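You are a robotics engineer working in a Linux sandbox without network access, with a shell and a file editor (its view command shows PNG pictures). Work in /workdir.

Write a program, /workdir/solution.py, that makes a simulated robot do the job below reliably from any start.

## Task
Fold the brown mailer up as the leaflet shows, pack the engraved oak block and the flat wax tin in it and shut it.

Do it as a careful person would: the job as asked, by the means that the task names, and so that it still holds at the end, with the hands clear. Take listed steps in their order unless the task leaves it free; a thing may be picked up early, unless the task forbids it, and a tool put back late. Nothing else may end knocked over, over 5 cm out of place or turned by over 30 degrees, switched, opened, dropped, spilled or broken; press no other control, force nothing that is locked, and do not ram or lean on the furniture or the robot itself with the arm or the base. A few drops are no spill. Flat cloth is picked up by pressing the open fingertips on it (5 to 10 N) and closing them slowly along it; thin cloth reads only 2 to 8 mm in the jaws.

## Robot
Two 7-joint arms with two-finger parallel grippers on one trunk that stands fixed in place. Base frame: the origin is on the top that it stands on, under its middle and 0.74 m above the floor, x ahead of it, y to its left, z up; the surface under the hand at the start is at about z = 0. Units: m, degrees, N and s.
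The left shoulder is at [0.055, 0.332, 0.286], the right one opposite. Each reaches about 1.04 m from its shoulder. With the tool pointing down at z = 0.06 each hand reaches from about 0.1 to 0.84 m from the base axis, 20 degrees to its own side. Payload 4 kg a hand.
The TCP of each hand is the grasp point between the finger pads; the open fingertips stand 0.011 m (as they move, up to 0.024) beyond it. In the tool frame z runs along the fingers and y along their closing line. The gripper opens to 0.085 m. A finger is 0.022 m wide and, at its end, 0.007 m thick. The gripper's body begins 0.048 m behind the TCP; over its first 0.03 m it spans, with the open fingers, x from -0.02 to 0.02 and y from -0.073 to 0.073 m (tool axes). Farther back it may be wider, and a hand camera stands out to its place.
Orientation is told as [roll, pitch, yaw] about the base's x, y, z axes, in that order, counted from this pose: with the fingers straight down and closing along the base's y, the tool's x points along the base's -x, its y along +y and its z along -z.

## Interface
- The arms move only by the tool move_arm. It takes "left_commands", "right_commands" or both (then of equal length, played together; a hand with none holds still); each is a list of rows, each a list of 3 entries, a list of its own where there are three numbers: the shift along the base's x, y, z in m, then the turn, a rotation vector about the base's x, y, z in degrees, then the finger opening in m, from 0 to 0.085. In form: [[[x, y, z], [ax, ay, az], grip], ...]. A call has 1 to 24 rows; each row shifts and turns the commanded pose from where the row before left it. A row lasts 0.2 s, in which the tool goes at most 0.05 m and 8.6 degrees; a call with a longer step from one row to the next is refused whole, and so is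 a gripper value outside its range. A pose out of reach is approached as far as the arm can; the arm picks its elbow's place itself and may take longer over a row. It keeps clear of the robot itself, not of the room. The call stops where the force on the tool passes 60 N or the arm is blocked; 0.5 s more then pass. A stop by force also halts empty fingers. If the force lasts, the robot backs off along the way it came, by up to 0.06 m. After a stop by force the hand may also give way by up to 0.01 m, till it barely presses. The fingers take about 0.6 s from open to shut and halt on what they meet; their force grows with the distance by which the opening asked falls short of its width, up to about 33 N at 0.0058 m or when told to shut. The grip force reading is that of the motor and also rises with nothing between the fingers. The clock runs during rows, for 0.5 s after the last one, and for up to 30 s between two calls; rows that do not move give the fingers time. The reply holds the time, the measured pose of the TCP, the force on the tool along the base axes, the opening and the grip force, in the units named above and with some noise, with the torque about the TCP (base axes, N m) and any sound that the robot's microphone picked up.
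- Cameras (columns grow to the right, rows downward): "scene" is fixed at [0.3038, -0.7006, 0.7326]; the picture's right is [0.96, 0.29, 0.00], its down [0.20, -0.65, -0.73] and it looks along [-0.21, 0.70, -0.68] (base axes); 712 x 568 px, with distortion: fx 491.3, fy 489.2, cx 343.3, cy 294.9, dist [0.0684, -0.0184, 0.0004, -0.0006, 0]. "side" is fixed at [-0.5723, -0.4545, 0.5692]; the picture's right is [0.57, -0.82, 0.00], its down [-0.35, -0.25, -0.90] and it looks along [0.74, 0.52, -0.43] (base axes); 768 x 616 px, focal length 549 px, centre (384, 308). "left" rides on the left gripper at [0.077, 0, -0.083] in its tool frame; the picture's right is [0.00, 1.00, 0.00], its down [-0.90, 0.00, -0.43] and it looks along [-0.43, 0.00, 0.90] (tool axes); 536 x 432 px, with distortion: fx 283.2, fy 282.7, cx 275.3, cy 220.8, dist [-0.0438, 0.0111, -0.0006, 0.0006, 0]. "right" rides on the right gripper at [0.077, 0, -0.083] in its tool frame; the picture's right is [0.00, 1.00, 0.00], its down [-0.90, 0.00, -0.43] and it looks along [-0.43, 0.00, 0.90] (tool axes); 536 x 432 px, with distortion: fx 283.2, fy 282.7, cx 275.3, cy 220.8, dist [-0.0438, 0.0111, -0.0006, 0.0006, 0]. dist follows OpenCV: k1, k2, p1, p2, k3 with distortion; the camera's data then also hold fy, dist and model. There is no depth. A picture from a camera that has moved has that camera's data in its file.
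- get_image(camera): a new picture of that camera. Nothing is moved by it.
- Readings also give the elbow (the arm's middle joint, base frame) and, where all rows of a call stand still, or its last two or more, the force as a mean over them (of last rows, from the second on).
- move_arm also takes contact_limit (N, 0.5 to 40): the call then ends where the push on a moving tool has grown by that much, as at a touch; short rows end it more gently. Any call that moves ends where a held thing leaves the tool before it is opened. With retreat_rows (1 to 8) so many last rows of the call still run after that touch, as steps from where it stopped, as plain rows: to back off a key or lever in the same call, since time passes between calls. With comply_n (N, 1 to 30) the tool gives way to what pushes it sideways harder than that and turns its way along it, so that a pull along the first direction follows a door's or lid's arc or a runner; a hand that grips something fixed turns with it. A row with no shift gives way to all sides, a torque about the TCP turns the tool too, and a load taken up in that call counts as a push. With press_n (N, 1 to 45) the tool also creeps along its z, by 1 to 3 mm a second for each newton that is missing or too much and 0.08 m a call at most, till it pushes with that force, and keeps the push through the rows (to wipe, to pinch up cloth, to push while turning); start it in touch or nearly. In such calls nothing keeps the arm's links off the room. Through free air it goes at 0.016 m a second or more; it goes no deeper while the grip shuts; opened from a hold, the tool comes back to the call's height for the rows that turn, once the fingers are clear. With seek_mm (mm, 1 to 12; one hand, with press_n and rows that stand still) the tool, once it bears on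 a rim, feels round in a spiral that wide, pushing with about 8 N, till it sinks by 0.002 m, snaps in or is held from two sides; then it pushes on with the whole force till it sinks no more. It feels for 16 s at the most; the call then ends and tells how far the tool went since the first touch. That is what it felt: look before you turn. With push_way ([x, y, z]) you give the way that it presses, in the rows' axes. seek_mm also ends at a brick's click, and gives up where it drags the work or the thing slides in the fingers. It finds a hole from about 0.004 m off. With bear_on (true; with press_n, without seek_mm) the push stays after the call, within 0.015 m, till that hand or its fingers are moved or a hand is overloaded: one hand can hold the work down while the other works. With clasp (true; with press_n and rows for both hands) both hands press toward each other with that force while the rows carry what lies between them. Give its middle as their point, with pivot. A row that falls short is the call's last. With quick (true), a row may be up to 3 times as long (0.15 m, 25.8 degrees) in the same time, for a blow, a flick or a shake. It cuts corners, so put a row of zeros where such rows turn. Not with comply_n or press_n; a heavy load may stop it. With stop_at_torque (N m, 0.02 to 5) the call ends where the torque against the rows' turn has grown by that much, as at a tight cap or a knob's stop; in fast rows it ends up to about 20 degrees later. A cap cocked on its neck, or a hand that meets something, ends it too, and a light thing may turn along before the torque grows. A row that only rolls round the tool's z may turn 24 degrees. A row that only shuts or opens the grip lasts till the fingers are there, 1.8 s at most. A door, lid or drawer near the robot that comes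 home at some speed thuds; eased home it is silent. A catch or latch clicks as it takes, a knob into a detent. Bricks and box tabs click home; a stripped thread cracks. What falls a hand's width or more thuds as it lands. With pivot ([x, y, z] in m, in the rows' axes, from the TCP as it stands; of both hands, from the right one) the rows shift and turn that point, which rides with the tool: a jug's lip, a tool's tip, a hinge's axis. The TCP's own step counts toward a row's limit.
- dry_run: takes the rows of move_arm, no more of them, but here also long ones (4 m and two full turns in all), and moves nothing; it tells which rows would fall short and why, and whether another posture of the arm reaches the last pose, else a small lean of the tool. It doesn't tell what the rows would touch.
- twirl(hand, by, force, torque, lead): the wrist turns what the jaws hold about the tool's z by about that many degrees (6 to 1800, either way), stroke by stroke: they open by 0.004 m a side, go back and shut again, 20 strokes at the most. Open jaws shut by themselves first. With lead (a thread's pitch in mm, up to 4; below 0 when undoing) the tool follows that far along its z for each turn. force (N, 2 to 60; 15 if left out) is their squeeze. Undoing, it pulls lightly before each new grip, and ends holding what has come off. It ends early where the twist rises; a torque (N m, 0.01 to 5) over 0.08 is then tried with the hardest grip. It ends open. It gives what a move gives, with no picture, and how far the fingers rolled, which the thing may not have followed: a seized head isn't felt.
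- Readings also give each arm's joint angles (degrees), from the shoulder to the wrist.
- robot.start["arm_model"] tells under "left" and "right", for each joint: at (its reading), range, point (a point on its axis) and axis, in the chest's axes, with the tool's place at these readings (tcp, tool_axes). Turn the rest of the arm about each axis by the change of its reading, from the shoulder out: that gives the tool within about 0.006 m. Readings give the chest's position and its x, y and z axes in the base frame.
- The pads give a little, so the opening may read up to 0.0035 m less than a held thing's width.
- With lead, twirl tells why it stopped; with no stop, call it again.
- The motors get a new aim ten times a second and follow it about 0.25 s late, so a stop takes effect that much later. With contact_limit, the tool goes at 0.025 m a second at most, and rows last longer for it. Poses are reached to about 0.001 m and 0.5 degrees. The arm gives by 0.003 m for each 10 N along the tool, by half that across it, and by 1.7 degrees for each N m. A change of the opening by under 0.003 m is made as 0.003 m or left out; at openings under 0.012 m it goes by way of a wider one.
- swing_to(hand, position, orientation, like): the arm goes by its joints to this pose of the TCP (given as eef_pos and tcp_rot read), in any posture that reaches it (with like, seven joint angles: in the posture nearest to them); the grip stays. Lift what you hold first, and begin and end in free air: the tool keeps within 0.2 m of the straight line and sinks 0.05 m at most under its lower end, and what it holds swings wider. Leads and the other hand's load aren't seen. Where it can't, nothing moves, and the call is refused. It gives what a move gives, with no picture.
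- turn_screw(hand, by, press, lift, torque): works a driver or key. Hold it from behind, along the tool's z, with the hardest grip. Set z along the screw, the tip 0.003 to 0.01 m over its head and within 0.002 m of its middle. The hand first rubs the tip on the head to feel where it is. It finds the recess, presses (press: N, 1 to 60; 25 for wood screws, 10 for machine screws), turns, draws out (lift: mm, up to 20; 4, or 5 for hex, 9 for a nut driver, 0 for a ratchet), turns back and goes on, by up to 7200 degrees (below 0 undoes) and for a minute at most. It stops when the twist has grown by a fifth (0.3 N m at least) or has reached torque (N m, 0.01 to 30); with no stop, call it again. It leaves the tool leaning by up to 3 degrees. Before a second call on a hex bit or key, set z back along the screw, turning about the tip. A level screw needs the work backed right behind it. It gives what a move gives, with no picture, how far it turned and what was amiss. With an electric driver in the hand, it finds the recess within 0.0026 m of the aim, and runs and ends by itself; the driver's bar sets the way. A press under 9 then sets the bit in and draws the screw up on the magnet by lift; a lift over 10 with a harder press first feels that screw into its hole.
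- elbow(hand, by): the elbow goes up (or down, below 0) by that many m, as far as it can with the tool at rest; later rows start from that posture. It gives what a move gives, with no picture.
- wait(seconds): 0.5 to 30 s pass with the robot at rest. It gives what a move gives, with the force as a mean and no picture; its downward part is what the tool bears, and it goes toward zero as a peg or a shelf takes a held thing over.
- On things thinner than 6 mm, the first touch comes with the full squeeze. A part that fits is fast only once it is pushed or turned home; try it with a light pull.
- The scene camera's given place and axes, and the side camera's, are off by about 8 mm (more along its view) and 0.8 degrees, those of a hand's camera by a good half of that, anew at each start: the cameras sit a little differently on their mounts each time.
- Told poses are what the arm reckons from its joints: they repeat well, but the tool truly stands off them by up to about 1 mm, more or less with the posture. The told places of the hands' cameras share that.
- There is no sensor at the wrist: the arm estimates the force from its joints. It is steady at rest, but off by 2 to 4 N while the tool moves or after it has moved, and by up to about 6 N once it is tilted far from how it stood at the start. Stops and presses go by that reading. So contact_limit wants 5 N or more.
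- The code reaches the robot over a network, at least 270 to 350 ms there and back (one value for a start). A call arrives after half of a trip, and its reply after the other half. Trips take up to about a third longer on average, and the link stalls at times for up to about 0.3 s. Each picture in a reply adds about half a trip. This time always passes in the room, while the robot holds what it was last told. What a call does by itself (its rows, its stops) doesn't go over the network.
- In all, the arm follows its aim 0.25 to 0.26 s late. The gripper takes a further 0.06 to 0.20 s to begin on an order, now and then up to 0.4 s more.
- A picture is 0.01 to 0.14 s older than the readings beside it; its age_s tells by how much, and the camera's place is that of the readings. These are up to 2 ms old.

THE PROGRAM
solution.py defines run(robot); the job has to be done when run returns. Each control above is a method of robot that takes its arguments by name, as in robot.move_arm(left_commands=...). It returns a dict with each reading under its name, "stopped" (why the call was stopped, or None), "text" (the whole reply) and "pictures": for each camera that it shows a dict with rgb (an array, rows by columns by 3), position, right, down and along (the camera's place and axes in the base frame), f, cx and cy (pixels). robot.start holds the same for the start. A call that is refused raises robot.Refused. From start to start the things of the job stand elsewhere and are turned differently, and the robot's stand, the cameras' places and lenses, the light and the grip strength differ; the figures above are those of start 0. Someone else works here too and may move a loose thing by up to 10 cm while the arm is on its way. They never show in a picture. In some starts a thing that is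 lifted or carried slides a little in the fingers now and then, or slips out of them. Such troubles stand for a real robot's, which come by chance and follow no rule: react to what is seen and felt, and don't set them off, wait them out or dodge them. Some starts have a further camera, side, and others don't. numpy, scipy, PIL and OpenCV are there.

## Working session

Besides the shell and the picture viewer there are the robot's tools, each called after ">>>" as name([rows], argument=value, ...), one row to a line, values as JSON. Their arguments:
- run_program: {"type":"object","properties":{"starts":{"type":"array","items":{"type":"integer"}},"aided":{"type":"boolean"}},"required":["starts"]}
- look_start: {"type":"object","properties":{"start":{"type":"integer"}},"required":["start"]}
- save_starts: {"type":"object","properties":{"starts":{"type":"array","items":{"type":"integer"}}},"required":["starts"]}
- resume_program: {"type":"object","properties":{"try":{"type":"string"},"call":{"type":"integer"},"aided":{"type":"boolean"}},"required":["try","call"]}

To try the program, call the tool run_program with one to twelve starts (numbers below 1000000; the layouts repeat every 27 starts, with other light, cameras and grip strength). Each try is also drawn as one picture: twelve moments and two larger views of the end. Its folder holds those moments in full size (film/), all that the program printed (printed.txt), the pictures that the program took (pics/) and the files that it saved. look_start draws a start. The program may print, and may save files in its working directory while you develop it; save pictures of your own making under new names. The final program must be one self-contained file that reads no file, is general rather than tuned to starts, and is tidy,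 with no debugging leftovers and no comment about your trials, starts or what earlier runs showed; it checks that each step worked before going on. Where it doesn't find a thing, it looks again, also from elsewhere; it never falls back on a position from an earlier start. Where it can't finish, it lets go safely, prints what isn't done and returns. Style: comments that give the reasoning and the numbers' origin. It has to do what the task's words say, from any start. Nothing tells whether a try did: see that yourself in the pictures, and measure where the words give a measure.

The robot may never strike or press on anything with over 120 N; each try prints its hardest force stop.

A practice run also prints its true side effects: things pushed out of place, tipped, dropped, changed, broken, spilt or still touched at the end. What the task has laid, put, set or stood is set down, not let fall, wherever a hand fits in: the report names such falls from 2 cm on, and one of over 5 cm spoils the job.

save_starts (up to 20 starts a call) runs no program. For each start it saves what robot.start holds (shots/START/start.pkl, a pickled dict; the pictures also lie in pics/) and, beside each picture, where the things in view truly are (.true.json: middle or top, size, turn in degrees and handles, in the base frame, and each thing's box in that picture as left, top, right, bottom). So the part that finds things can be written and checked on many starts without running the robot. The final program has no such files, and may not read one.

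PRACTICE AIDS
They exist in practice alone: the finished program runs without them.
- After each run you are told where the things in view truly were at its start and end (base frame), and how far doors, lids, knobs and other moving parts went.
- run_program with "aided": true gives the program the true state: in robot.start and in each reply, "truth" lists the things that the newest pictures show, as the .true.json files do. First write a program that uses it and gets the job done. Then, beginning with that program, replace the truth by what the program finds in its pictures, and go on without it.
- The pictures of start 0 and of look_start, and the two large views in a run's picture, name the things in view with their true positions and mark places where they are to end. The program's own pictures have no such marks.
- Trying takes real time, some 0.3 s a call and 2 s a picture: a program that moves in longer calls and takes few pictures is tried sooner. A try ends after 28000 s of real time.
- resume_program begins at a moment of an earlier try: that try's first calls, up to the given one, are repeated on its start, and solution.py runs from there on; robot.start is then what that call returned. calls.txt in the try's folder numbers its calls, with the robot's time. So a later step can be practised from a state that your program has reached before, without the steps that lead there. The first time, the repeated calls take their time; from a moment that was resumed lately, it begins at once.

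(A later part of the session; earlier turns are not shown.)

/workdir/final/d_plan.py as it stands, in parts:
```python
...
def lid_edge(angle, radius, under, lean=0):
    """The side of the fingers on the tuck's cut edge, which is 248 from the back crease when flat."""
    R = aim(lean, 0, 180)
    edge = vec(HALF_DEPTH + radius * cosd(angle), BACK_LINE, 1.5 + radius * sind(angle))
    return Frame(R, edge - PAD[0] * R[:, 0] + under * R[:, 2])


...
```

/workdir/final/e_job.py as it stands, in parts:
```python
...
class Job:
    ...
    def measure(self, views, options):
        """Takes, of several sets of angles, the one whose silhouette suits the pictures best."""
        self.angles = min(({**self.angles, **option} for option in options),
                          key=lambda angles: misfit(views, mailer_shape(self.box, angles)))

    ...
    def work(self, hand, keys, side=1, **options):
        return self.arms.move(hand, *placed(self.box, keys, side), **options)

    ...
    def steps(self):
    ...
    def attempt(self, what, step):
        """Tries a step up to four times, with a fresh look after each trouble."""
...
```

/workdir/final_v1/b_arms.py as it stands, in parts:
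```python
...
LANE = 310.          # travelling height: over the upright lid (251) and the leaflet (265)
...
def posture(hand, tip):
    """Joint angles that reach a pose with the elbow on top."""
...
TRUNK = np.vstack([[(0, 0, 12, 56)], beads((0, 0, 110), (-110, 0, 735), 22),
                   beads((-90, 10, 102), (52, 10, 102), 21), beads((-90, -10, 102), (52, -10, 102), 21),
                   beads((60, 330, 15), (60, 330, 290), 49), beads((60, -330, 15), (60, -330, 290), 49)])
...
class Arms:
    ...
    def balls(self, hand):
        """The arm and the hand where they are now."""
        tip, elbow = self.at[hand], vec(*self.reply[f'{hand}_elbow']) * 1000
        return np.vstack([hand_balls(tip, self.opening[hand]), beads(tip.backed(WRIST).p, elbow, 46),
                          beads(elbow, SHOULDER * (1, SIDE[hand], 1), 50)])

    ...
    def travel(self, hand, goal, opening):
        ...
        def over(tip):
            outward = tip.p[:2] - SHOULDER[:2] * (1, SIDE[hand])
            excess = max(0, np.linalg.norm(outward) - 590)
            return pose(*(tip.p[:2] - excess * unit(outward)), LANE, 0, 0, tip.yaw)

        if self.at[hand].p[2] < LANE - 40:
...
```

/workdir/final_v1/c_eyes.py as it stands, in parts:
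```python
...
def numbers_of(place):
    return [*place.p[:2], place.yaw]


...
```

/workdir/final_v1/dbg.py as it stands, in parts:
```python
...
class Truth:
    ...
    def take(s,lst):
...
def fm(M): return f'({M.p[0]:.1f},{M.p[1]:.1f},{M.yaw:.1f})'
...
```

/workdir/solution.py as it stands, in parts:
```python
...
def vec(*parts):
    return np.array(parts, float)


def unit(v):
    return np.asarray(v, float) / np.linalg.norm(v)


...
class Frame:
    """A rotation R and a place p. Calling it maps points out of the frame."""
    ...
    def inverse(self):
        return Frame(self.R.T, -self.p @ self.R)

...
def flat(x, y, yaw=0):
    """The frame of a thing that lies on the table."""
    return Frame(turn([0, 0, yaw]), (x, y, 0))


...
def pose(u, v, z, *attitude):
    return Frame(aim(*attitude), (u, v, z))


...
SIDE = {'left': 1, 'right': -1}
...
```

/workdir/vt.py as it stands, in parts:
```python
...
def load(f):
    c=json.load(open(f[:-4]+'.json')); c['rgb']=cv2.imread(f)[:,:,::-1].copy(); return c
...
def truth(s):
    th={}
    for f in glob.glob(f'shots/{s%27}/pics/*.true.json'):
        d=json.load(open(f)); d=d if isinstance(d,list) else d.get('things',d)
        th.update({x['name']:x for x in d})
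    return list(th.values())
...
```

```bash
cd /workdir && python3 - <<'EOF'
def sub(f,a,b,n=1):
    s=open(f).read(); assert s.count(a)>=1,(f,a); open(f,'w').write(s.replace(a,b,n))
sub('final/b_arms.py','''            return pose(*(tip.p[:2] - excess * unit(outward)), LANE, 0, 0, tip.yaw)
''','''            options = [pose(*(tip.p[:2] - excess * unit(outward)), LANE, 0, 0, tip.yaw + by) for by in (0, 15, -15)]
            return min(options, key=lambda option: max(160, abs(posture(hand, option)[6] - posture(hand, tip)[6]),
                                                       abs(posture(hand, option)[6])))
''')
EOF
cat > final/harness.py <<'EOF'
import pickle, base64, zlib, time, traceback
class Counted:
    def __init__(s,robot): s.r=robot; s.n=0; s.start=robot.start; s.Refused=robot.Refused; s.truth=Truth(robot); s.t=robot.start['t']
    def __getattr__(s,k):
        def f(**kw):
            s.n+=1; r=getattr(s.r,k)(**kw); s.t=r.get('t',s.t)
            if r.get('truth') and k=='get_image': s.truth.take(r['truth'])
            if r.get('stopped') or 'heard' in r.get('text','') or 'out of reach' in r.get('text',''):
                LOG(f'   call {s.n} {k}:',str(r.get('stopped'))[:110],[l for l in r['text'].split('\n') if l.startswith('heard')])
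            if k in('move_arm','wait'):
                F={h:vec(*r[h+'_force']) for h in SIDE}
                if max(np.linalg.norm(x) for x in F.values())>32: LOG(f'   call {s.n} force',F)
            return r
        return f
def LOG(*a):
    with open('log.txt','a') as f: print(*a,file=f)
def fa(A,keys=None): return ' '.join(f"{''.join(w[0] for w in k.split()) if ' ' in k else k}={A[k]:.0f}" for k in (keys or A) if k in A and (keys or abs(A[k])>4))
KEEP=('box','angles','loose','items','table','holder','grip')
def dump(job):
    fr=lambda x:('F',x.R.tolist(),x.p.tolist()) if isinstance(x,Frame) else {k:fr(v) for k,v in x.items()} if isinstance(x,dict) else x
    return fr({'job':{k:getattr(job,k) for k in KEEP+tuple(k for k in vars(job) if k not in KEEP+('arms','eyes') and not callable(getattr(job,k)))},'mount':job.eyes.mount,'table':job.eyes.table,'at':job.arms.at,'opening':job.arms.opening})
def undump(job,d):
    fr=lambda x:Frame(np.array(x[1]),x[2]) if isinstance(x,tuple) and len(x)==3 and isinstance(x[0],str) else {k:fr(v) for k,v in x.items()} if isinstance(x,dict) else x
    d=fr(d); vars(job).update(d['job']); job.eyes.mount=d['mount']; job.eyes.table=d['table']; job.arms.at=d['at']; job.arms.opening=d['opening']
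def run(robot):
    rb=Counted(robot); job=Job(rb); T=rb.truth; first=0; cnt=[0]
    for (t,k),blob in RESUME.items():
        if abs(t-robot.start['t'])<0.02: undump(job,pickle.loads(zlib.decompress(base64.b64decode(blob)))); first=k
    view=job.eyes.view
    def view2(hand):
        v=view(hand); v.n=rb.n
        with open(f'view_{rb.n:03d}.pkl','wb') as f: pickle.dump(dict(hand=hand,balls=np.vstack([TRUNK]+[job.arms.balls(h) for h in SIDE]),state=dump(job)|{'job':{k:x for k,x in dump(job)['job'].items() if k!='table'}},pic={k:x for k,x in rb.last.items() if k!='rgb'},jpg=cv2.imencode('.png',np.uint8(rb.last['rgb']))[1],truth=(T.M and numbers_of(T.M),dict(T.ang),{k:x for k,x in T.things.items() if k.startswith(('engr','flat'))})),f)
        return v
    gi=rb.get_image
    def get_image(**kw): r=gi(**kw); rb.last=r['pictures'][kw['camera']]; return r
    rb.get_image=get_image; job.eyes.view=view2
    def report(tag):
        s=f' {tag} c{rb.n} t{rb.t:.0f} {fm(job.box)} {fa(job.angles,job.loose) if job.loose else ""}'
        if T.M: e=T.M.inverse()@job.box; s+=f' | err{fm(e)} true {fa(T.ang)}'
        LOG(s)
    look=job.look
    def look2(*a,**k):
        t=time.process_time()
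        try: return look(*a,**k)
        finally: report(f'look {"".join(h[0] for h in a)} {time.process_time()-t:.0f}s')
    job.look=look2; measure=job.measure
    def measure2(v,o):
        measure(v,o); LOG('  measured',fa(job.angles,list(o[0])),'| true',fa(T.ang,list(o[0])))
    job.measure=measure2; fi=job.eyes.find_item
    def fi2(name,v,m):
        r=fi(name,v,m); x=T.things.get({'block':'engraved oak block','tin':'flat wax tin'}[name])
        LOG('  item',name,f'c{rb.n}',r and fm(r),x and f"| true {vec(*x['centre'])*1000} {x['yaw']}"); return r
    job.eyes.find_item=fi2
    for nm in('draw_blank','pinch','park','carry','lift_lid'):
        def w(*a,f=getattr(job,nm),nm=nm):
            LOG(f' >{nm} c{rb.n}',*([a[0],a[1].p,round(a[1].yaw)] if nm=='pinch' else [fm(a[-1])] if nm=='carry' else a)); return f(*a)
        setattr(job,nm,w)
    global print
    bo=job.back_off
    def back_off():
        LOG('!! trouble at call',rb.n,traceback.format_exc(limit=0).strip() if False else ''); cnt[0]+=1
        if cnt[0]>MAXTROUBLE: raise SystemExit
        bo()
    job.back_off=back_off
    try:
      for k,(what,step) in enumerate(job.steps()):
        if k<first: continue
        LOG(f'== {k} {what} call {rb.n} t {rb.t}')
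        pickle.dump((rb.t,dump(job)),open(f'state_{k}.pkl','wb'))
        if k>=first+NSTEPS or k>LAST: break
        if not job.attempt(what,step): LOG('GAVE UP'); break
        if k==0: report('found')
      else: print('DONE')
    except SystemExit: pass
    except Exception: LOG(traceback.format_exc()); print(traceback.format_exc()[-600:])
    LOG('end call',rb.n,'t',rb.t)
EOF
cat > build.py <<'EOF'
"""build.py [last=N] [n=N] [tr=N] [run:step ...] | final"""
import sys,pickle,zlib,base64,glob,ast,re
src='\n\n'.join(open(f'/workdir/final/{f}.py').read() for f in('a_geo','b_arms','c_eyes','d_plan','e_job'))
if sys.argv[1:]!=['final']:
    o=dict(last=99,n=99,tr=3); R={}
    for a in sys.argv[1:]:
        if '=' in a: k,v=a.split('='); o[k]=int(v)
        else:
            r,k=a.split(':'); d=sorted(glob.glob(f'/workdir/runs/{r}*'))[0]; t,s=pickle.load(open(f'{d}/state_{k}.pkl','rb'))
            R[t,int(k)]=base64.b64encode(zlib.compress(pickle.dumps(s))).decode(); print(d.split('/')[-1],[l.strip() for l in open(d+'/log.txt') if l.startswith(f'== {k} ')])
    src+='\n'+open('/workdir/final/dbg.py').read()+f"\nRESUME={R!r}\nLAST={o['last']}\nNSTEPS={o['n']}\nMAXTROUBLE={o['tr']}\n"+open('/workdir/final/harness.py').read()
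ast.parse(src); open('/workdir/solution.py','w').write(src)
EOF
python3 build.py last=2 tr=1; head -c 1200 runs/050_start*/calls.txt | head -30; ls runs | tail -15
```

```text
==> runs/050_start28/calls.txt <==
1 1.6 s move_arm
2 7.5 s swing_to
3 13.4 s swing_to
4 13.8 s get_image
5 14.3 s get_image
6 19.5 s swing_to
7 24.5 s swing_to
8 24.9 s get_image
9 25.4 s get_image
10 30.3 s swing_to
11 35.0 s swing_to
12 35.4 s get_image
13 35.9 s get_image
14 45.6 s swing_to
15 55.2 s swing_to
16 55.6 s get_image
17 56.1 s get_image

==> runs/050_start32/calls.txt <==
1 1.6 s move_arm
2 5.8 s swing_to
3 15.8 s swing_to
4 16.2 s get_image
5 16.7 s get_image
6 21.9 s swing_to
7 26.9 s swing_to
8 27.3 s get_image
9 27.8 s get_image
10 32.6 s swing_to
046_start0
047_start0
048_start3
048_start4
048_start7
048_start8
049_start4
050_start28
050_start32
050_start33
050_start37
050_start38
050_start41
050_start45
050_start49
```

```bash
cd /workdir && python3 build.py tr=1
```

```text
(no output)
```

>>> run_program(starts=[0,2,5,13], aided=true)

```text
start 0: the program ran to its end; ended at 464 s after 144 calls; force stops 0; side effects: sample mailer is still touched; picture: runs/051_start0/film.png
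truly, at the start (base frame, m): brown mailer middle [0.201, 0.155, 0.002], turned -99.0 degrees; engraved oak block middle [0.17, 0.595, 0.01], turned 96.0 degrees; brown mailer inside top [0.205, 0.154, 0.003], turned -99.0 degrees; flat wax tin middle [0.037, -0.109, 0.01], turned -10.0 degrees; brown mailer right lid wing middle [0.37, 0.01, 0.002], turned to 0.0 degrees (shut 90.0, open 0.0); brown mailer lid middle [0.388, 0.126, 0.002], turned to -0.0 degrees (shut 90.0, open 0.0); brown mailer right back ear middle [0.274, 0.014, 0.002], turned to 0.0 degrees (shut 90.0, open 0.0); brown mailer back wall middle [0.296, 0.14, 0.002], turned to -0.0 degrees (shut 90.0, open 0.0); brown mailer tuck flap middle [0.476, 0.112, 0.002], turned to -0.0 degrees (shut 90.0, open 0.0); brown mailer left lid wing middle [0.406, 0.241, 0.002], turned to 0.0 degrees (shut 90.0, open 0.0); brown mailer right outer wall middle [0.18, 0.019, 0.002], turned to 0.0 degrees (shut 90.0, open 0.0); brown mailer right wall top middle [0.175, -0.017, 0.002], turned to 0.0 degrees (shut 90.0, open 0.0); brown mailer left back ear middle [0.314, 0.266, 0.002], turned to 0.0 degrees (shut 90.0, open 0.0); brown mailer right inner wall middle [0.169, -0.053, 0.002], turned to 0.0 degrees (shut 90.0, open 0.0); mailer leaflet middle [0.431, -0.262, 0.133], turned -95.0 degrees; brown mailer left outer wall middle [0.223, 0.29, 0.002], turned to 0.0 degrees (shut 90.0, open 0.0)
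truly, at the end (base frame, m): brown mailer middle [0.143, 0.129, 0.002], turned -63.0 degrees; engraved oak block middle [0.17, 0.595, 0.01], turned 96.0 degrees; brown mailer inside top [0.147, 0.131, 0.003], turned -63.0 degrees; flat wax tin middle [-0.036, -0.217, 0.01], turned -10.0 degrees; brown mailer front wall middle [0.081, 0.097, 0.034], turned to 75.0 degrees (shut 90.0, open 0.0); brown mailer left front ear middle [0.023, 0.211, 0.033], turned to -0.1 degrees (shut 90.0, open 0.0); brown mailer left outer wall middle [0.081, 0.251, 0.002], turned to 0.0 degrees (shut 90.0, open 0.0); brown mailer back wall middle [0.228, 0.173, 0.002], turned to -0.0 degrees (shut 90.0, open 0.0); brown mailer right front ear middle [0.14, -0.016, 0.033], turned to -0.0 degrees (shut 90.0, open 0.0); brown mailer right outer wall middle [0.206, 0.007, 0.002], turned to 0.0 degrees (shut 90.0, open 0.0); brown mailer left wall top middle [0.064, 0.284, 0.002], turned to -0.0 degrees (shut 90.0, open 0.0); brown mailer left back ear middle [0.169, 0.285, 0.002], turned to 0.1 degrees (shut 90.0, open 0.0); brown mailer right back ear middle [0.285, 0.059, 0.002], turned to 0.0 degrees (shut 90.0, open 0.0); brown mailer left inner wall middle [0.047, 0.316, 0.002], turned to -0.0 degrees (shut 90.0, open 0.0); brown mailer right wall top middle [0.223, -0.025, 0.002], turned to 0.0 degrees (shut 90.0, open 0.0); brown mailer lid middle [0.311, 0.215, 0.002], turned to 0.1 degrees (shut 90.0, open 0.0)
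truly, parts that move: brown mailer right lid wing turns from 90 (shut) to 0 (open) degrees: 0 at the start, 0 to 0 on the way, 0 at the end; brown mailer lid turns from 90 (shut) to 0 (open) degrees: -0 at the start, -0 to 0.2 on the way, 0.1 at the end; brown mailer right back ear turns from 90 (shut) to 0 (open) degrees: 0 at the start, 0 to 0 on the way, 0 at the end; brown mailer back wall turns from 90 (shut) to 0 (open) degrees: -0 at the start, -0.1 to 0.1 on the way, -0 at the end; brown mailer tuck flap turns from 90 (shut) to 0 (open) degrees: -0 at the start, -0 to -0 on the way, -0 at the end; brown mailer left lid wing turns from 90 (shut) to 0 (open) degrees: 0 at the start, 0 to 0.1 on the way, 0.1 at the end; brown mailer right outer wall turns from 90 (shut) to 0 (open) degrees: 0 at the start, 0 to 0.3 on the way, 0 at the end; brown mailer right wall top turns from 90 (shut) to 0 (open) degrees: 0 at the start, 0 to 0 on the way, 0 at the end
Trying to raise the back wall: the lid did not come up.
Trying to raise the back wall: the lid did not come up.

start 2: the program ran to its end; ended at 394 s after 126 calls; force stops 0; side effects: sample mailer is still touched; picture: runs/051_start2/film.png
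truly, at the start (base frame, m): brown mailer middle [0.188, 0.133, 0.002], turned -83.0 degrees; engraved oak block middle [0.115, 0.637, 0.01], turned -56.0 degrees; brown mailer inside top [0.192, 0.134, 0.003], turned -83.0 degrees; flat wax tin middle [0.15, -0.185, 0.01], turned -171.0 degrees; brown mailer right lid wing middle [0.39, 0.04, 0.002], turned to 0.0 degrees (shut 90.0, open 0.0); brown mailer right back ear middle [0.296, 0.018, 0.002], turned to 0.0 degrees (shut 90.0, open 0.0); brown mailer lid middle [0.375, 0.156, 0.002], turned to -0.0 degrees (shut 90.0, open 0.0); brown mailer back wall middle [0.282, 0.145, 0.002], turned to -0.0 degrees (shut 90.0, open 0.0); brown mailer tuck flap middle [0.464, 0.167, 0.002], turned to -0.0 degrees (shut 90.0, open 0.0); mailer leaflet middle [0.432, -0.22, 0.133], turned -98.0 degrees; brown mailer right outer wall middle [0.204, -0.003, 0.002], turned to 0.0 degrees (shut 90.0, open 0.0); brown mailer right wall top middle [0.209, -0.039, 0.002], turned to 0.0 degrees (shut 90.0, open 0.0); brown mailer right inner wall middle [0.213, -0.075, 0.002], turned to 0.0 degrees (shut 90.0, open 0.0); brown mailer left lid wing middle [0.361, 0.273, 0.002], turned to 0.0 degrees (shut 90.0, open 0.0); brown mailer left back ear middle [0.265, 0.271, 0.002], turned to 0.0 degrees (shut 90.0, open 0.0); brown mailer right front ear middle [0.11, -0.005, 0.002], turned to -0.0 degrees (shut 90.0, open 0.0)
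truly, at the end (base frame, m): brown mailer middle [0.141, 0.125, 0.002], turned -63.0 degrees; engraved oak block middle [0.115, 0.637, 0.01], turned -56.0 degrees; brown mailer inside top [0.144, 0.127, 0.003], turned -63.0 degrees; flat wax tin middle [-0.035, -0.215, 0.01], turned -125.0 degrees; brown mailer front wall middle [0.078, 0.093, 0.034], turned to 74.7 degrees (shut 90.0, open 0.0); brown mailer left front ear middle [0.02, 0.206, 0.033], turned to -0.0 degrees (shut 90.0, open 0.0); brown mailer left outer wall middle [0.078, 0.247, 0.002], turned to 0.0 degrees (shut 90.0, open 0.0); brown mailer back wall middle [0.225, 0.169, 0.002], turned to -0.0 degrees (shut 90.0, open 0.0); brown mailer left wall top middle [0.061, 0.28, 0.002], turned to 0.0 degrees (shut 90.0, open 0.0); brown mailer right front ear middle [0.137, -0.02, 0.033], turned to -0.0 degrees (shut 90.0, open 0.0); brown mailer left back ear middle [0.166, 0.282, 0.002], turned to 0.1 degrees (shut 90.0, open 0.0); brown mailer right outer wall middle [0.204, 0.003, 0.002], turned to 0.0 degrees (shut 90.0, open 0.0); brown mailer left inner wall middle [0.044, 0.312, 0.002], turned to -0.0 degrees (shut 90.0, open 0.0); brown mailer right back ear middle [0.282, 0.055, 0.002], turned to 0.1 degrees (shut 90.0, open 0.0); brown mailer right wall top middle [0.22, -0.029, 0.002], turned to 0.0 degrees (shut 90.0, open 0.0); brown mailer lid middle [0.308, 0.212, 0.002], turned to 0.2 degrees (shut 90.0, open 0.0)
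truly, parts that move: brown mailer right lid wing turns from 90 (shut) to 0 (open) degrees: 0 at the start, 0 to 0.1 on the way, 0.1 at the end; brown mailer right back ear turns from 90 (shut) to 0 (open) degrees: 0 at the start, 0 to 0.1 on the way, 0.1 at the end; brown mailer lid turns from 90 (shut) to 0 (open) degrees: -0 at the start, -0 to 0.2 on the way, 0.2 at the end; brown mailer back wall turns from 90 (shut) to 0 (open) degrees: -0 at the start, -0 to 0.1 on the way, -0 at the end; brown mailer tuck flap turns from 90 (shut) to 0 (open) degrees: -0 at the start, -0 to -0 on the way, -0 at the end; brown mailer right outer wall turns from 90 (shut) to 0 (open) degrees: 0 at the start, 0 to 0.1 on the way, 0 at the end; brown mailer right wall top turns from 90 (shut) to 0 (open) degrees: 0 at the start, 0 to 0 on the way, 0 at the end; brown mailer right inner wall turns from 90 (shut) to 0 (open) degrees: 0 at the start, 0 to 0 on the way, -0 at the end
Trying to raise the back wall: the lid did not come up.
Trying to raise the back wall: the lid did not come up.

start 5: the program ran to its end; ended at 434 s after 144 calls; force stops 0; side effects: sample mailer is still touched; picture: runs/051_start5/film.png
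truly, at the start (base frame, m): brown mailer middle [0.173, -0.08, 0.002], turned 88.0 degrees; engraved oak block middle [0.209, -0.435, 0.01], turned -59.0 degrees; brown mailer inside top [0.169, -0.08, 0.003], turned 88.0 degrees; flat wax tin middle [0.084, 0.156, 0.01], turned 90.0 degrees; brown mailer front wall middle [0.268, -0.083, 0.002], turned to 0.0 degrees (shut 90.0, open 0.0); brown mailer right front ear middle [0.271, 0.044, 0.002], turned to -0.0 degrees (shut 90.0, open 0.0); brown mailer left front ear middle [0.263, -0.211, 0.002], turned to -0.0 degrees (shut 90.0, open 0.0); brown mailer right outer wall middle [0.177, 0.057, 0.002], turned to 0.0 degrees (shut 90.0, open 0.0); brown mailer right wall top middle [0.178, 0.093, 0.002], turned to 0.0 degrees (shut 90.0, open 0.0); brown mailer right inner wall middle [0.179, 0.13, 0.002], turned to 0.0 degrees (shut 90.0, open 0.0); brown mailer left outer wall middle [0.17, -0.217, 0.002], turned to 0.0 degrees (shut 90.0, open 0.0); brown mailer left inner wall middle [0.167, -0.29, 0.002], turned to 0.0 degrees (shut 90.0, open 0.0); brown mailer left wall top middle [0.169, -0.254, 0.002], turned to 0.0 degrees (shut 90.0, open 0.0); brown mailer back wall middle [0.078, -0.078, 0.002], turned to -0.0 degrees (shut 90.0, open 0.0); brown mailer right back ear middle [0.083, 0.05, 0.002], turned to 0.0 degrees (shut 90.0, open 0.0)
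truly, at the end (base frame, m): brown mailer middle [0.151, 0.133, 0.002], turned -63.0 degrees; engraved oak block middle [0.216, -0.552, 0.01], turned -45.0 degrees; brown mailer inside top [0.154, 0.134, 0.003], turned -63.0 degrees; flat wax tin middle [0.104, -0.58, 0.01], turned 90.0 degrees; brown mailer front wall middle [0.087, 0.101, 0.033], turned to 73.5 degrees (shut 90.0, open 0.0); brown mailer left front ear middle [0.031, 0.215, 0.032], turned to -0.0 degrees (shut 90.0, open 0.0); brown mailer left outer wall middle [0.089, 0.255, 0.002], turned to 0.1 degrees (shut 90.0, open 0.0); brown mailer back wall middle [0.236, 0.175, 0.002], turned to -0.0 degrees (shut 90.0, open 0.0); brown mailer right front ear middle [0.145, -0.013, 0.032], turned to -0.0 degrees (shut 90.0, open 0.0); brown mailer left wall top middle [0.073, 0.288, 0.002], turned to -0.0 degrees (shut 90.0, open 0.0); brown mailer right outer wall middle [0.212, 0.01, 0.002], turned to 0.0 degrees (shut 90.0, open 0.0); brown mailer left back ear middle [0.177, 0.289, 0.002], turned to 0.3 degrees (shut 90.0, open 0.0); brown mailer right back ear middle [0.292, 0.061, 0.002], turned to 0.1 degrees (shut 90.0, open 0.0); brown mailer left inner wall middle [0.057, 0.321, 0.002], turned to -0.0 degrees (shut 90.0, open 0.0); brown mailer right wall top middle [0.229, -0.023, 0.002], turned to 0.0 degrees (shut 90.0, open 0.0); brown mailer lid middle [0.316, 0.215, 0.022], turned to 20.1 degrees (shut 90.0, open 0.0)
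truly, parts that move: brown mailer front wall turns from 90 (shut) to 0 (open) degrees: 0 at the start, 0 to 130.3 on the way, 73.5 at the end; brown mailer right front ear turns from 90 (shut) to 0 (open) degrees: -0 at the start, -0 to -0 on the way, -0 at the end; brown mailer left front ear turns from 90 (shut) to 0 (open) degrees: -0 at the start, -0 to -0 on the way, -0 at the end; brown mailer right outer wall turns from 90 (shut) to 0 (open) degrees: 0 at the start, 0 to 0.1 on the way, 0 at the end; brown mailer right wall top turns from 90 (shut) to 0 (open) degrees: 0 at the start, 0 to 0 on the way, 0 at the end; brown mailer right inner wall turns from 90 (shut) to 0 (open) degrees: 0 at the start, 0 to 0 on the way, 0 at the end; brown mailer left outer wall turns from 90 (shut) to 0 (open) degrees: 0 at the start, 0 to 0.3 on the way, 0.1 at the end; brown mailer left inner wall turns from 90 (shut) to 0 (open) degrees: 0 at the start, 0 to 0 on the way, -0 at the end
Trying to raise the back wall: the lid did not come up.
Trying to raise the back wall: the lid did not come up.

start 13: the program ran to its end; ended at 701 s after 250 calls; force stops 1, the hardest at 60 N; side effects: sample mailer front is still touched; picture: runs/051_start13/film.png
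truly, at the start (base frame, m): brown mailer middle [0.171, 0.139, 0.002], turned 103.0 degrees; engraved oak block middle [0.059, -0.208, 0.01], turned 34.0 degrees; brown mailer inside top [0.167, 0.139, 0.003], turned 103.0 degrees; flat wax tin middle [0.314, 0.508, 0.01], turned 35.0 degrees; brown mailer left front ear middle [0.292, 0.037, 0.002], turned to -0.0 degrees (shut 90.0, open 0.0); brown mailer left wall top middle [0.211, -0.03, 0.002], turned to 0.0 degrees (shut 90.0, open 0.0); brown mailer left outer wall middle [0.203, 0.006, 0.002], turned to 0.0 degrees (shut 90.0, open 0.0); brown mailer left inner wall middle [0.22, -0.065, 0.002], turned to 0.0 degrees (shut 90.0, open 0.0); brown mailer front wall middle [0.263, 0.162, 0.002], turned to 0.0 degrees (shut 90.0, open 0.0); brown mailer left back ear middle [0.109, -0.006, 0.002], turned to 0.0 degrees (shut 90.0, open 0.0); brown mailer right front ear middle [0.232, 0.285, 0.002], turned to -0.0 degrees (shut 90.0, open 0.0); brown mailer back wall middle [0.078, 0.117, 0.002], turned to -0.0 degrees (shut 90.0, open 0.0); brown mailer right outer wall middle [0.139, 0.273, 0.002], turned to 0.0 degrees (shut 90.0, open 0.0); brown mailer left lid wing middle [0.014, -0.018, 0.002], turned to 0.0 degrees (shut 90.0, open 0.0); brown mailer right wall top middle [0.13, 0.309, 0.002], turned to 0.0 degrees (shut 90.0, open 0.0)
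truly, at the end (base frame, m): brown mailer middle [0.233, 0.067, 0.002], turned -90.0 degrees; engraved oak block middle [0.219, 0.542, 0.01], turned 45.0 degrees; brown mailer inside top [0.237, 0.067, 0.004], turned -90.0 degrees; flat wax tin middle [0.314, 0.508, 0.01], turned 35.0 degrees; brown mailer front wall middle [0.171, 0.067, 0.036], turned to 89.4 degrees (shut 90.0, open 0.0); brown mailer left front ear middle [0.199, 0.17, 0.035], turned to 84.9 degrees (shut 90.0, open 0.0); brown mailer right inner wall middle [0.234, -0.05, 0.076], turned to 68.1 degrees (shut 90.0, open 0.0); brown mailer right wall top middle [0.234, -0.079, 0.057], turned to 33.5 degrees (shut 90.0, open 0.0); brown mailer left outer wall middle [0.233, 0.204, 0.003], turned to 0.7 degrees (shut 90.0, open 0.0); brown mailer left back ear middle [0.272, 0.172, 0.038], turned to 80.5 degrees (shut 90.0, open 0.0); brown mailer right front ear middle [0.199, -0.034, 0.035], turned to 86.4 degrees (shut 90.0, open 0.0); brown mailer right back ear middle [0.273, -0.037, 0.038], turned to 80.1 degrees (shut 90.0, open 0.0); brown mailer right outer wall middle [0.233, -0.057, 0.028], turned to 50.4 degrees (shut 90.0, open 0.0); brown mailer back wall middle [0.3, 0.067, 0.035], turned to 81.6 degrees (shut 90.0, open 0.0); brown mailer right lid wing middle [0.357, -0.049, 0.099], turned to 0.0 degrees (shut 90.0, open 0.0); brown mailer left wall top middle [0.233, 0.241, 0.003], turned to 0.1 degrees (shut 90.0, open 0.0)
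truly, parts that move: brown mailer left front ear turns from 90 (shut) to 0 (open) degrees: -0 at the start, -0 to 148 on the way, 84.9 at the end; brown mailer left wall top turns from 90 (shut) to 0 (open) degrees: 0 at the start, -0.2 to 0.1 on the way, 0.1 at the end; brown mailer left outer wall turns from 90 (shut) to 0 (open) degrees: 0 at the start, 0 to 2 on the way, 0.7 at the end; brown mailer left inner wall turns from 90 (shut) to 0 (open) degrees: 0 at the start, -0.2 to 0 on the way, -0.1 at the end; brown mailer front wall turns from 90 (shut) to 0 (open) degrees: 0 at the start, 0 to 131.8 on the way, 89.4 at the end; brown mailer left back ear turns from 90 (shut) to 0 (open) degrees: 0 at the start, -73.5 to 142.5 on the way, 80.5 at the end; brown mailer right front ear turns from 90 (shut) to 0 (open) degrees: -0 at the start, -0 to 144.4 on the way, 86.4 at the end; brown mailer back wall turns from 90 (shut) to 0 (open) degrees: -0 at the start, -0.1 to 159.7 on the way, 81.6 at the end
Trying to raise the back wall: stopped in row 2 (right hand): the force on the tool passed its limit at 60 N (the readings are from after the stop); the commanded pose is now the measured one.
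Trying to roll the right wall over: its tabs did not click home.
```

```bash
cd /workdir; for s in 0 2 5 13; do echo "##### $s"; cut -c1-210 runs/051_start$s/log.txt; done
```

```text
##### 0
== 0 find the mailer, the block and the tin call 0 t 0.0
  item block c17 (171.6,595.4,96.0) | true [170. 595.  10.] 96.0
  item tin c17 (39.4,-108.8,-0.7) | true [  37. -109.   10.] -10.0
 found c17 t58 (203.3,154.0,-8.9)  | err(2.0,-0.5,0.1) true 
== 1 raise the front wall call 17 t 58.1
 >park c17 tin
  item tin c22 (38.7,-108.7,-0.2) | true [  37. -109.   10.] -10.0
 >draw_blank c34
 look  0s c40 t132 (201.5,155.0,-8.8)  | err(0.1,0.1,0.2) true 
 look  0s c52 t170 (181.6,136.6,15.7)  | err(1.0,-1.7,-0.3) true 
 look lr 0s c56 t181 (182.2,137.4,15.7)  | err(2.0,-1.2,-0.3) true 
   call 58 move_arm: stopped in row 4 (left hand): the force on the tool changed by as much as was asked; the commanded pose now li []
 look r 0s c62 t200 (180.0,137.5,15.3)  | err(0.0,-0.1,-0.7) true 
 look  0s c77 t245 (181.2,135.8,15.8) front=76 | err(0.6,-1.7,-0.2) true 
  measured front=75 | true front=-0
== 2 raise the back wall call 77 t 244.8
 >pinch c77 right [-61.4  25.    6. ] 90
 look rl 0s c81 t256 (181.1,135.5,15.7) front=76 | err(0.5,-2.1,-0.3) true front=75
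 >carry c84 (150.0,130.0,27.0)
 look  0s c92 t282 (149.9,128.8,27.1) front=78 | err(0.0,-2.5,0.1) true front=75
 look rl 0s c96 t298 (149.2,129.5,26.9) front=77 | err(-0.3,-1.5,-0.1) true front=75
   call 98 move_arm: stopped in row 4 (right hand): the force on the tool changed by as much as was asked; the commanded pose now l []
 >lift_lid c99
 look l 0s c102 t320 (150.9,130.1,27.1) front=77 | err(0.8,-2.6,0.1) true front=75
   call 104 move_arm: stopped in row 4 (left hand): the force on the tool changed by as much as was asked; the commanded pose now li []
  measured back=0 lid=0 | true back=-0 lid=0
!! trouble at call 115 
 look  0s c121 t382 (146.9,128.1,27.2) front=76 | err(0.5,-2.5,0.2) true front=75
 look rl 0s c125 t398 (145.9,128.4,27.0) front=77 | err(-0.4,-1.6,-0.0) true front=75
   call 127 move_arm: stopped in row 4 (right hand): the force on the tool changed by as much as was asked; the commanded pose now l []
 >lift_lid c128
 look l 0s c131 t419 (147.7,128.8,27.2) front=77 | err(1.4,-2.0,0.2) true front=75
   call 133 move_arm: stopped in row 4 (left hand): the force on the tool changed by as much as was asked; the commanded pose now li []
  measured back=0 lid=0 | true back=-0 lid=0
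!! trouble at call 144 
end call 144 t 463.3
##### 2
== 0 find the mailer, the block and the tin call 0 t 0.0
  item block c17 (111.8,639.5,124.2) | true [115. 637.  10.] -56.0
  item tin c17 (148.9,-184.2,-0.2) | true [ 150. -185.   10.] -171.0
 found c17 t56 (185.7,134.8,7.1)  | err(-1.9,1.7,0.1) true 
== 1 raise the front wall call 17 t 56.2
 >park c17 tin
  item tin c22 (148.0,-182.3,0.3) | true [ 150. -185.   10.] -171.0
   call 28 move_arm: stopped in row 8 (left hand): the force on the tool changed by as much as was asked; the commanded pose now li []
 look lr 0s c38 t119 (185.3,135.4,7.2)  | err(-2.3,2.3,0.2) true 
   call 40 move_arm: stopped in row 4 (left hand): the force on the tool changed by as much as was asked; the commanded pose now li []
 look r 0s c44 t138 (188.2,133.9,7.0)  | err(0.5,0.5,-0.0) true 
 look  0s c59 t180 (185.8,134.5,7.3) front=76 | err(-2.0,1.4,0.3) true 
  measured front=75 | true front=-0
== 2 raise the back wall call 59 t 179.8
 >pinch c59 right [-61.4  25.    6. ] 90
 look rl 0s c63 t190 (186.0,134.0,7.4) front=76 | err(-1.9,1.1,0.4) true front=75
 >carry c66 (150.0,130.0,27.0)
 look  0s c74 t215 (148.3,130.4,27.3) front=78 | err(-2.3,1.5,0.3) true front=75
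 look rl 0s c78 t231 (150.3,131.0,27.2) front=76 | err(-0.1,1.2,0.2) true front=75
   call 80 move_arm: stopped in row 4 (right hand): the force on the tool changed by as much as was asked; the commanded pose now l []
 >lift_lid c81
 look l 0s c84 t252 (149.2,130.2,27.1) front=76 | err(-1.5,1.0,0.1) true front=75
   call 86 move_arm: stopped in row 4 (left hand): the force on the tool changed by as much as was asked; the commanded pose now li []
  measured back=0 lid=0 | true back=-0 lid=0
!! trouble at call 97 
 look  0s c103 t314 (143.2,128.1,27.3) front=75 | err(-2.0,1.5,0.3) true front=75
 look rl 0s c107 t329 (144.6,128.9,27.2) front=75 | err(-0.5,1.5,0.2) true front=75
   call 109 move_arm: stopped in row 4 (right hand): the force on the tool changed by as much as was asked; the commanded pose now l []
 >lift_lid c110
 look l 0s c113 t350 (143.8,128.2,27.3) front=75 | err(-1.7,1.1,0.3) true front=75
   call 115 move_arm: stopped in row 4 (left hand): the force on the tool changed by as much as was asked; the commanded pose now li []
  measured back=0 lid=0 | true back=-0 lid=0
!! trouble at call 126 
end call 126 t 392.9
##### 5
== 0 find the mailer, the block and the tin call 0 t 0.0
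  item block c17 (211.2,-435.6,121.4) | true [ 209. -435.   10.] -59.0
  item tin c17 (84.3,156.0,1.9) | true [ 84. 156.  10.] 90.0
 found c17 t59 (174.6,-81.0,178.4)  | err(-1.3,0.5,0.4) true 
== 1 raise the front wall call 17 t 58.9
 >park c17 block
  item block c22 (209.8,-434.7,121.5) | true [ 209. -435.   10.] -59.0
   call 28 move_arm: stopped in row 8 (right hand): the force on the tool changed by as much as was asked; the commanded pose now l []
 >park c33 tin
  item tin c38 (84.4,156.2,-1.0) | true [ 84. 156.  10.] 90.0
   call 45 move_arm: stopped in row 8 (right hand): the force on the tool changed by as much as was asked; the commanded pose now l []
 look lr 0s c55 t163 (174.6,-80.2,178.3)  | err(-1.1,-0.3,0.3) true 
   call 57 move_arm: stopped in row 4 (left hand): the force on the tool changed by as much as was asked; the commanded pose now li []
 look r 0s c61 t175 (173.3,-81.6,178.5)  | err(0.5,0.6,0.5) true 
 look  0s c76 t211 (172.3,-82.5,178.8) front=73 | err(-1.2,0.8,-0.2) true front=74
  measured front=75 | true front=74
== 2 raise the back wall call 76 t 211.2
 >pinch c76 right [-61.4  25.    6. ] 90
 look rl 0s c80 t221 (172.4,-81.9,178.9) front=73 | err(-1.2,0.3,-0.1) true front=74
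 >carry c83 (150.0,130.0,27.0)
 look  0s c92 t255 (151.3,129.5,26.8) front=76 | err(0.0,-0.6,-0.2) true front=74
 look rl 0s c96 t271 (151.7,129.6,26.8) front=73 | err(0.7,-0.8,-0.2) true front=74
   call 98 move_arm: stopped in row 4 (right hand): the force on the tool changed by as much as was asked; the commanded pose now l []
 >lift_lid c99
 look l 0s c102 t293 (152.8,129.5,26.7) front=73 | err(1.3,-1.9,-0.3) true front=74
  measured back=8 lid=7 | true back=-0 lid=19
!! trouble at call 115 
 look  0s c121 t354 (151.0,130.2,26.7) front=73 | err(-0.6,-1.1,-0.3) true front=74 lid=19
 look rl 0s c125 t370 (150.6,129.7,26.7) front=75 | err(-0.9,-1.4,-0.3) true front=74 lid=19
   call 127 move_arm: stopped in row 4 (right hand): the force on the tool changed by as much as was asked; the commanded pose now l []
 >lift_lid c128
 look l 0s c131 t391 (151.4,129.3,26.5) front=75 | err(-0.5,-2.3,-0.5) true front=74 lid=19
  measured back=8 lid=7 | true back=-0 lid=20
!! trouble at call 144 
end call 144 t 433.2
##### 13
== 0 find the mailer, the block and the tin call 0 t 0.0
  item block c17 (57.6,-210.3,34.0) | true [  59. -208.   10.] 34.0
  item tin c17 (312.2,506.5,-1.2) | true [314. 508.  10.] 35.0
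 found c17 t59 (169.4,137.6,-166.5)  | err(2.0,1.4,0.5) true 
== 1 raise the front wall call 17 t 59.4
 >park c17 block
  item block c22 (57.8,-211.4,34.3) | true [  59. -208.   10.] 34.0
   call 29 move_arm: stopped in row 8 (left hand): the force on the tool changed by as much as was asked; the commanded pose now li []
 look rl 0s c39 t126 (168.8,136.8,-166.3)  | err(2.8,2.1,0.7) true 
   call 41 move_arm: stopped in row 4 (right hand): the force on the tool changed by as much as was asked; the commanded pose now l []
 look l 0s c45 t139 (168.0,137.1,-166.5)  | err(3.4,1.8,0.5) true 
 look  0s c60 t176 (164.8,138.9,-167.1) front=75 | err(3.4,-0.5,-0.1) true front=75
  measured front=75 | true front=75
== 2 raise the back wall call 60 t 176.2
 >pinch c60 right [-61.4  25.    6. ] 90
 look rl 0s c64 t186 (165.3,136.4,-167.1) front=75 | err(3.3,2.3,-0.1) true front=75
 >carry c67 (150.0,130.0,27.0)
 look  0s c76 t219 (148.5,125.0,26.7) front=77 | err(-3.9,-1.4,-0.3) true front=75
 look rl 0s c80 t235 (149.2,125.6,26.6) front=76 | err(-2.9,-1.5,-0.4) true front=75
   call 82 move_arm: stopped in row 4 (right hand): the force on the tool changed by as much as was asked; the commanded pose now l []
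 >lift_lid c83
 look l 0s c86 t255 (149.5,125.4,26.6) front=76 | err(-2.8,-1.9,-0.4) true front=75
  measured back=30 lid=25 | true back=33 lid=22
   call 105 move_arm: stopped in row 2 (right hand): the force on the tool passed its limit at 60 N (the readings are from after the []
!! trouble at call 105 
 look  1s c115 t346 (99.8,104.1,31.1) front=78 | err(-18.4,1.3,5.1) true front=75 back=66 rbe=-8 lbe=-8 lid=-23
 >pinch c115 right [-61.4  25.    6. ] 90
 look rl 2s c119 t357 (110.1,104.6,26.7) front=80 | err(-9.2,-2.6,0.7) true front=74 back=66 rbe=-8 lbe=-8 lid=-23
 >carry c122 (150.0,130.0,27.0)
 look  1s c130 t384 (142.6,129.6,28.2) front=83 | err(-7.3,-0.2,1.2) true front=74 back=61 rbe=-8 lbe=-8 lid=-24
 look rl 1s c134 t401 (147.4,131.6,27.0) front=77 | err(-2.1,-0.6,0.0) true front=75 back=61 rbe=-8 lbe=-8 lid=-24
   call 136 move_arm: stopped in row 4 (right hand): the force on the tool changed by as much as was asked; the commanded pose now l []
 look  0s c155 t463 (145.6,132.2,26.7) front=74 back=72 lid=-36 | err(-3.2,-0.1,-0.3) true front=75 back=86 rbe=-8 lbe=-41 lid=-45 tuck=-54
  measured back=88 lid=-58 | true back=86 lid=-45
== 3 fold in the left ears call 155 t 462.7
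 >pinch c155 right [-61.4  25.    6. ] 90
 look rl 0s c159 t474 (147.0,131.0,26.8) front=75 back=88 lid=-58 | err(-2.0,-1.8,-0.2) true front=75 back=86 rbe=-41 lbe=-41 lid=-45 tuck=-54
 >carry c162 (222.0,20.0,0.0)
 look  1s c170 t499 (220.2,19.9,-0.1) front=76 back=86 lid=-57 | err(-2.8,-2.2,-0.1) true front=75 back=86 rbe=-41 lbe=-37 lid=-47 tuck=-54
 >pinch c170 right [-61.4 -45.    6. ] -90
 look rl 1s c175 t510 (221.0,19.5,-0.1) front=75 back=86 lid=-56 | err(-1.8,-2.5,-0.1) true front=75 back=82 rbe=-41 lbe=-37 lid=-47 tuck=-54
 >carry c178 (205.0,-54.0,0.0)
 look l 0s c182 t528 (204.9,-54.7,0.1) front=89 back=82 lid=-54 | err(-0.3,-2.9,0.1) true front=90 back=81 rbe=-40 lbe=-34 lid=-47 tuck=-54
 look l 0s c196 t572 (232.2,-65.8,0.2) front=88 back=77 lid=-52 | err(-0.0,-2.8,0.2) true front=90 lfe=85 back=76 rbe=-38 lbe=81 lid=-47 tuck=-54
  measured lfe=85 | true lfe=85
  measured lbe=85 | true lbe=81
== 4 fold in the right ears call 196 t 571.9
 >pinch c196 left [-61.4  45.    6. ] 90
 look lr 1s c206 t592 (230.9,-64.9,0.1) front=75 back=77 lid=-51 | err(-1.7,-1.9,0.1) true front=75 lfe=85 back=76 rbe=-38 lbe=81 lid=-49 tuck=-54
 >carry c209 (205.0,54.0,0.0)
 look r 0s c213 t611 (203.7,52.6,0.1) front=89 back=79 lid=-50 | err(-1.5,-2.4,0.1) true front=89 lfe=85 back=80 rbe=-32 lbe=81 lid=-49 tuck=-54
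 look r 0s c227 t655 (232.0,67.0,-0.2) front=88 back=77 lid=-49 | err(-1.4,-1.8,-0.2) true front=89 lfe=85 rfe=83 back=77 rbe=78 lbe=81 lid=-49 tuck=-54
  measured rfe=85 | true rfe=83
  measured rbe=85 | true rbe=78
== 5 roll the right wall over call 227 t 654.9
 >pinch c227 left [-61.4  45.    6. ] 90
 >carry c227 (232.0,66.0,0.0)
 look r 0s c232 t663 (231.6,65.8,-0.2) front=88 back=78 lid=-49 | err(-1.6,-1.4,-0.2) true front=89 lfe=85 rfe=83 back=78 rbe=78 lbe=81 lid=-49 tuck=-54
!! trouble at call 250 
end call 250 t 700.8
```

```bash
cd /workdir && ls src; ls runs/02[0-6]*; tail -42 runs/023_start0/solution.py | cut -c1-260; cat runs/023_start0/printed.txt | cut -c1-200 | head -50
```

```text
close.py
core.py
dev.py
motion.py
moves.py
runs/020_start0:
calls.txt
film
film.png
pics
printed.txt
solution.py

runs/021_start0:
calls.txt
film
film.png
pics
printed.txt
solution.py

runs/022_start0:
calls.txt
film
film.png
pics
printed.txt
solution.py

runs/023_start0:
calls.txt
film
film.png
pics
printed.txt
solution.py

runs/024_start0:
calls.txt
film
film.png
pics
printed.txt
solution.py

runs/025_start0:
calls.txt
film
film.png
pics
printed.txt
solution.py

runs/026_start0:
calls.txt
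film
film.png
pics
printed.txt
solution.py
        th={x['name']:x for x in lst}; s.things.update(th); new={}
        for k,x in th.items():
            if 'now' in x and k[13:] in SHORT: new[SHORT[k[13:]]]=x['now']
        s.ang.update(new); m=th.get('brown mailer')
        if m:
            yaw=m['yaw']+90; c=vec(*m['centre'])*1000
            F=panel_frames(s.ang); A=[(0,0)];B=[c[:2]]
            for k,x in th.items():
                if 'pivot' in x and k[13:] in('left outer wall','right outer wall','back wall','front wall'):
                    A.append(PANELS[SHORT[k[13:]]][1]); B.append(vec(*x['pivot'][:2])*1000)
            A=np.array(A,float);B=np.array(B)
            s.M=flat(*(B-A@turn([0,0,yaw])[:2,:2].T).mean(0),yaw)
        if pr: print('TRUE',tag,(s.M.p[:2],round(s.M.yaw),'z',m['centre'][2],'tilt',m['tilt']) if m else None,' '.join(f'{k}={v:.0f}' for k,v in sorted(new.items()) if abs(v)>1))
        return s.M
    def __call__(s,tag='',cam='scene',pr=True): return s.take(s.rig.robot.get_image(camera=cam)['truth'],tag,pr)
def st(rig,M,h,tag=''):
    r=rig.last; T=rig.measured(h)
    ex=[l[:140] for l in r['text'].split('\n') if not l.startswith(('t:','left_','right_','chest','stopped')) and 'joints allow' not in l]
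    print(tag,h[0],r['t'],M.inv(T.p),'F',M.R.T@rig.force(h),'g',round(rig.width(h),1),'q',[round(x) for x in r[h+'_joint angles']],r['stopped'] or '',ex or '')
def behind(ang,name,uv,R,gap=0):
    """fingertip centre that touches the outside of a panel at its flat position uv"""
    F=panel_frames(ang)[name]; n=-F.R[:,2]
    a,b=n@R[:,0],n@R[:,1]
    return F((*uv,0))+n*gap+R[:,0]*11*np.clip(a*4,-1,1)+R[:,1]*7*np.clip(b*4,-1,1)
def run(robot):
    r=Rig(robot); T=Truth(r); M=flat(160,134.7,24); h='left'
    r.sync(h); r.transit(h,M,(332,0,15),aim(0,0,0),high=40)
    r.go(h,M,(328,0,-1),step=6); 
    def key(a,rad,under,lean=0):
        R=aim(lean,0,0); c=vec(61.4+rad*cosd(a),0,1.5+rad*sind(a))
        return (c+R[:,0]*11+R[:,2]*under,R)
    r.path(h,M,[key(0,245,2.5)],step=5); st(r,M,h); T('0',h)
    K=[key(*x) for x in [(1,245,2.5),(2,245,2.5),(5,244.8,2.7),(10,244,3),(15,242.8,3),(20,241,3),(24,239.5,3),(28,238,3)]]
    r.path(h,M,K[:4],step=12); st(r,M,h); T('10',h)
    r.path(h,M,K[4:],step=12); st(r,M,h); robot.wait(seconds=2); T('28',h)
    r.path(h,M,[key(20,245,3),key(12,252,3),key(6,262,3),key(0,262,0)],step=20); st(r,M,h); T('free',h)
    tab=[(6,246,22),(10,245,22),(20,244,22),(30,243,22),(40,242,22),(50,240,22),(60,238,22),(70,237,22,5),(80,236,22,10),(90,235,22,15),(100,234,22,20)]
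    K=[key(*x) for x in tab]
    for i,j in((0,4),(4,7),(7,9),(9,11)):
        r.path(h,M,K[i:j],step=22); st(r,M,h); T(str(tab[j-1][0]),h)
    robot.wait(seconds=3); T('held','scene')
    r.path(h,M,K[9:4:-1]+[((300,0,150),aim(0,0,0))],step=30); robot.wait(seconds=1); T('free','scene')
 l 82.7 [320.3   0.3  -0.1] F [ 4.7 -1.   2.4] g 0.0 q [16, 38, 9, 116, -13, 26, -20]  
TRUE 0 (array([160. , 135.2]), 24, 'z', 0.002, 'tilt', 0) front=76
 l 85.3 [316.7   0.6  41.4] F [ 5.9 -1.8  0.1] g 0.0 q [18, 32, 12, 116, -12, 32, -22]  
TRUE 10 (array([160. , 135.2]), 24, 'z', 0.002, 'tilt', 0) back=5 front=76 lid=6 tuck=1
 l 88.4 [287.3   0.7 112.2] F [8.4 0.3 2.2] g 0.0 q [23, 22, 14, 116, -8, 42, -28]  
TRUE 28 (array([160. , 135.2]), 24, 'z', 0.002, 'tilt', 0) back=7 front=76 lid=26 tuck=7
 l 94.5 [335.4   1.2   1.5] F [ 0.9 -1.1  0.6] g 0.0 q [14, 39, 9, 114, -13, 28, -19]  
TRUE free (array([160. , 135.2]), 24, 'z', 0.002, 'tilt', 0) front=76 lid=8
 l 97.3 [284.6   0.5 101.8] F [ 2.8 -0.7 -0.1] g 0.0 q [23, 23, 14, 117, -8, 41, -27]  
TRUE 30 (array([160. , 135.2]), 24, 'z', 0.002, 'tilt', 0) back=10 front=76 lid=25 tuck=4
 l 99.9 [192.6   0.4 186. ] F [ 2.7 -1.1 -0.2] g 0.0 q [34, 6, 12, 120, -2, 54, -44]  
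TRUE 60 (array([160. , 135.6]), 24, 'z', 0.002, 'tilt', 0) back=27 front=76 lid=42 tuck=4
 l 102.1 [110.5   0.5 210.6] F [ 0.9 -3.1  0. ] g 0.0 q [35, 2, 10, 120, -9, 64, -45]  
TRUE 80 (array([160. , 135.8]), 24, 'z', 0.002, 'tilt', 0) back=43 front=76 lid=50 tuck=4
 l 104.4 [ 24.2   0.1 207.5] F [-0.3 -1.2  0.2] g 0.0 q [37, 1, 6, 125, -18, 66, -46]  
TRUE 100 (array([160. , 135.8]), 24, 'z', 0.002, 'tilt', 0) back=65 front=76 lid=52 tuck=4
TRUE held (array([160. , 135.8]), 24, 'z', 0.002, 'tilt', 0) back=65 front=76 lid=52 tuck=4
TRUE free (array([160. , 135.8]), 24, 'z', 0.002, 'tilt', 0) back=31 front=76 lid=26 tuck=1
```

```bash
cd /workdir && cat > exp.py <<'EOF'
"""exp.py file.py [run:viewcall]: builds solution.py from the parts + an experiment's run(); S = state saved at that view"""
import sys,pickle,zlib,base64,glob,ast
src='\n\n'.join(open(f'/workdir/final/{f}.py').read() for f in('a_geo','b_arms','c_eyes','d_plan','e_job','dbg'))+'\nRESUME={};LAST=NSTEPS=99;MAXTROUBLE=0\n'+open('/workdir/final/harness.py').read()
S={}
for a in sys.argv[2:]:
    r,k=a.split(':'); d=sorted(glob.glob(f'/workdir/runs/{r}*'))[0]; S[a]=pickle.load(open(f'{d}/state_{k}.pkl','rb'))
src+=f"\nS=pickle.loads(zlib.decompress(base64.b64decode({base64.b64encode(zlib.compress(pickle.dumps(S))).decode()!r})))\n"+'''
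def begin(robot,key=None):
    rb=Counted(robot); job=Job(rb); at=dict(job.arms.at); op=dict(job.arms.opening)
    if S: undump(job,(S[key] if key else min(S.values(),key=lambda s:abs(s[0]-robot.start['t'])))[1])
    job.arms.at=at; job.arms.opening={h:0 if w<3.5 else w for h,w in op.items()}
    return rb,job,job.arms
def tr(rb,tag='',cam='scene'):
    rb.get_image(camera=cam); print('TRUE',tag,rb.truth.M and fm(rb.truth.M),fa(rb.truth.new)); return rb.truth.M
'''+open(sys.argv[1]).read()
ast.parse(src); open('/workdir/solution.py','w').write(src)
EOF
cat > x1.py <<'EOF'
def run(robot):
    rb,job,a=begin(robot); job.box=flat(150.9,130.1,27.1); M=tr(rb); h='left'
    st(a,M,h,'after lower'); st(a,M,'right')
    under=2.5-a.at[h].p[2]
    job.work(h,[lid_edge(0,256,under),lid_edge(0,244,under)],step=5); st(a,M,h); st(a,M,'right'); tr(rb)
    for angle,radius in((1,244),(2,244),(5,244)):
        job.work(h,[lid_edge(angle,radius,under)],step=12); st(a,M,h); tr(rb)
EOF
python3 exp.py x1.py 051_start0:2; sed -n 100,106p runs/051_start0/calls.txt
```

```text
100 316.6 s swing_to
101 319.5 s swing_to
102 319.9 s get_image
103 322.2 s move_arm
104 323.9 s move_arm
105 325.6 s move_arm
106 329.4 s move_arm
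```

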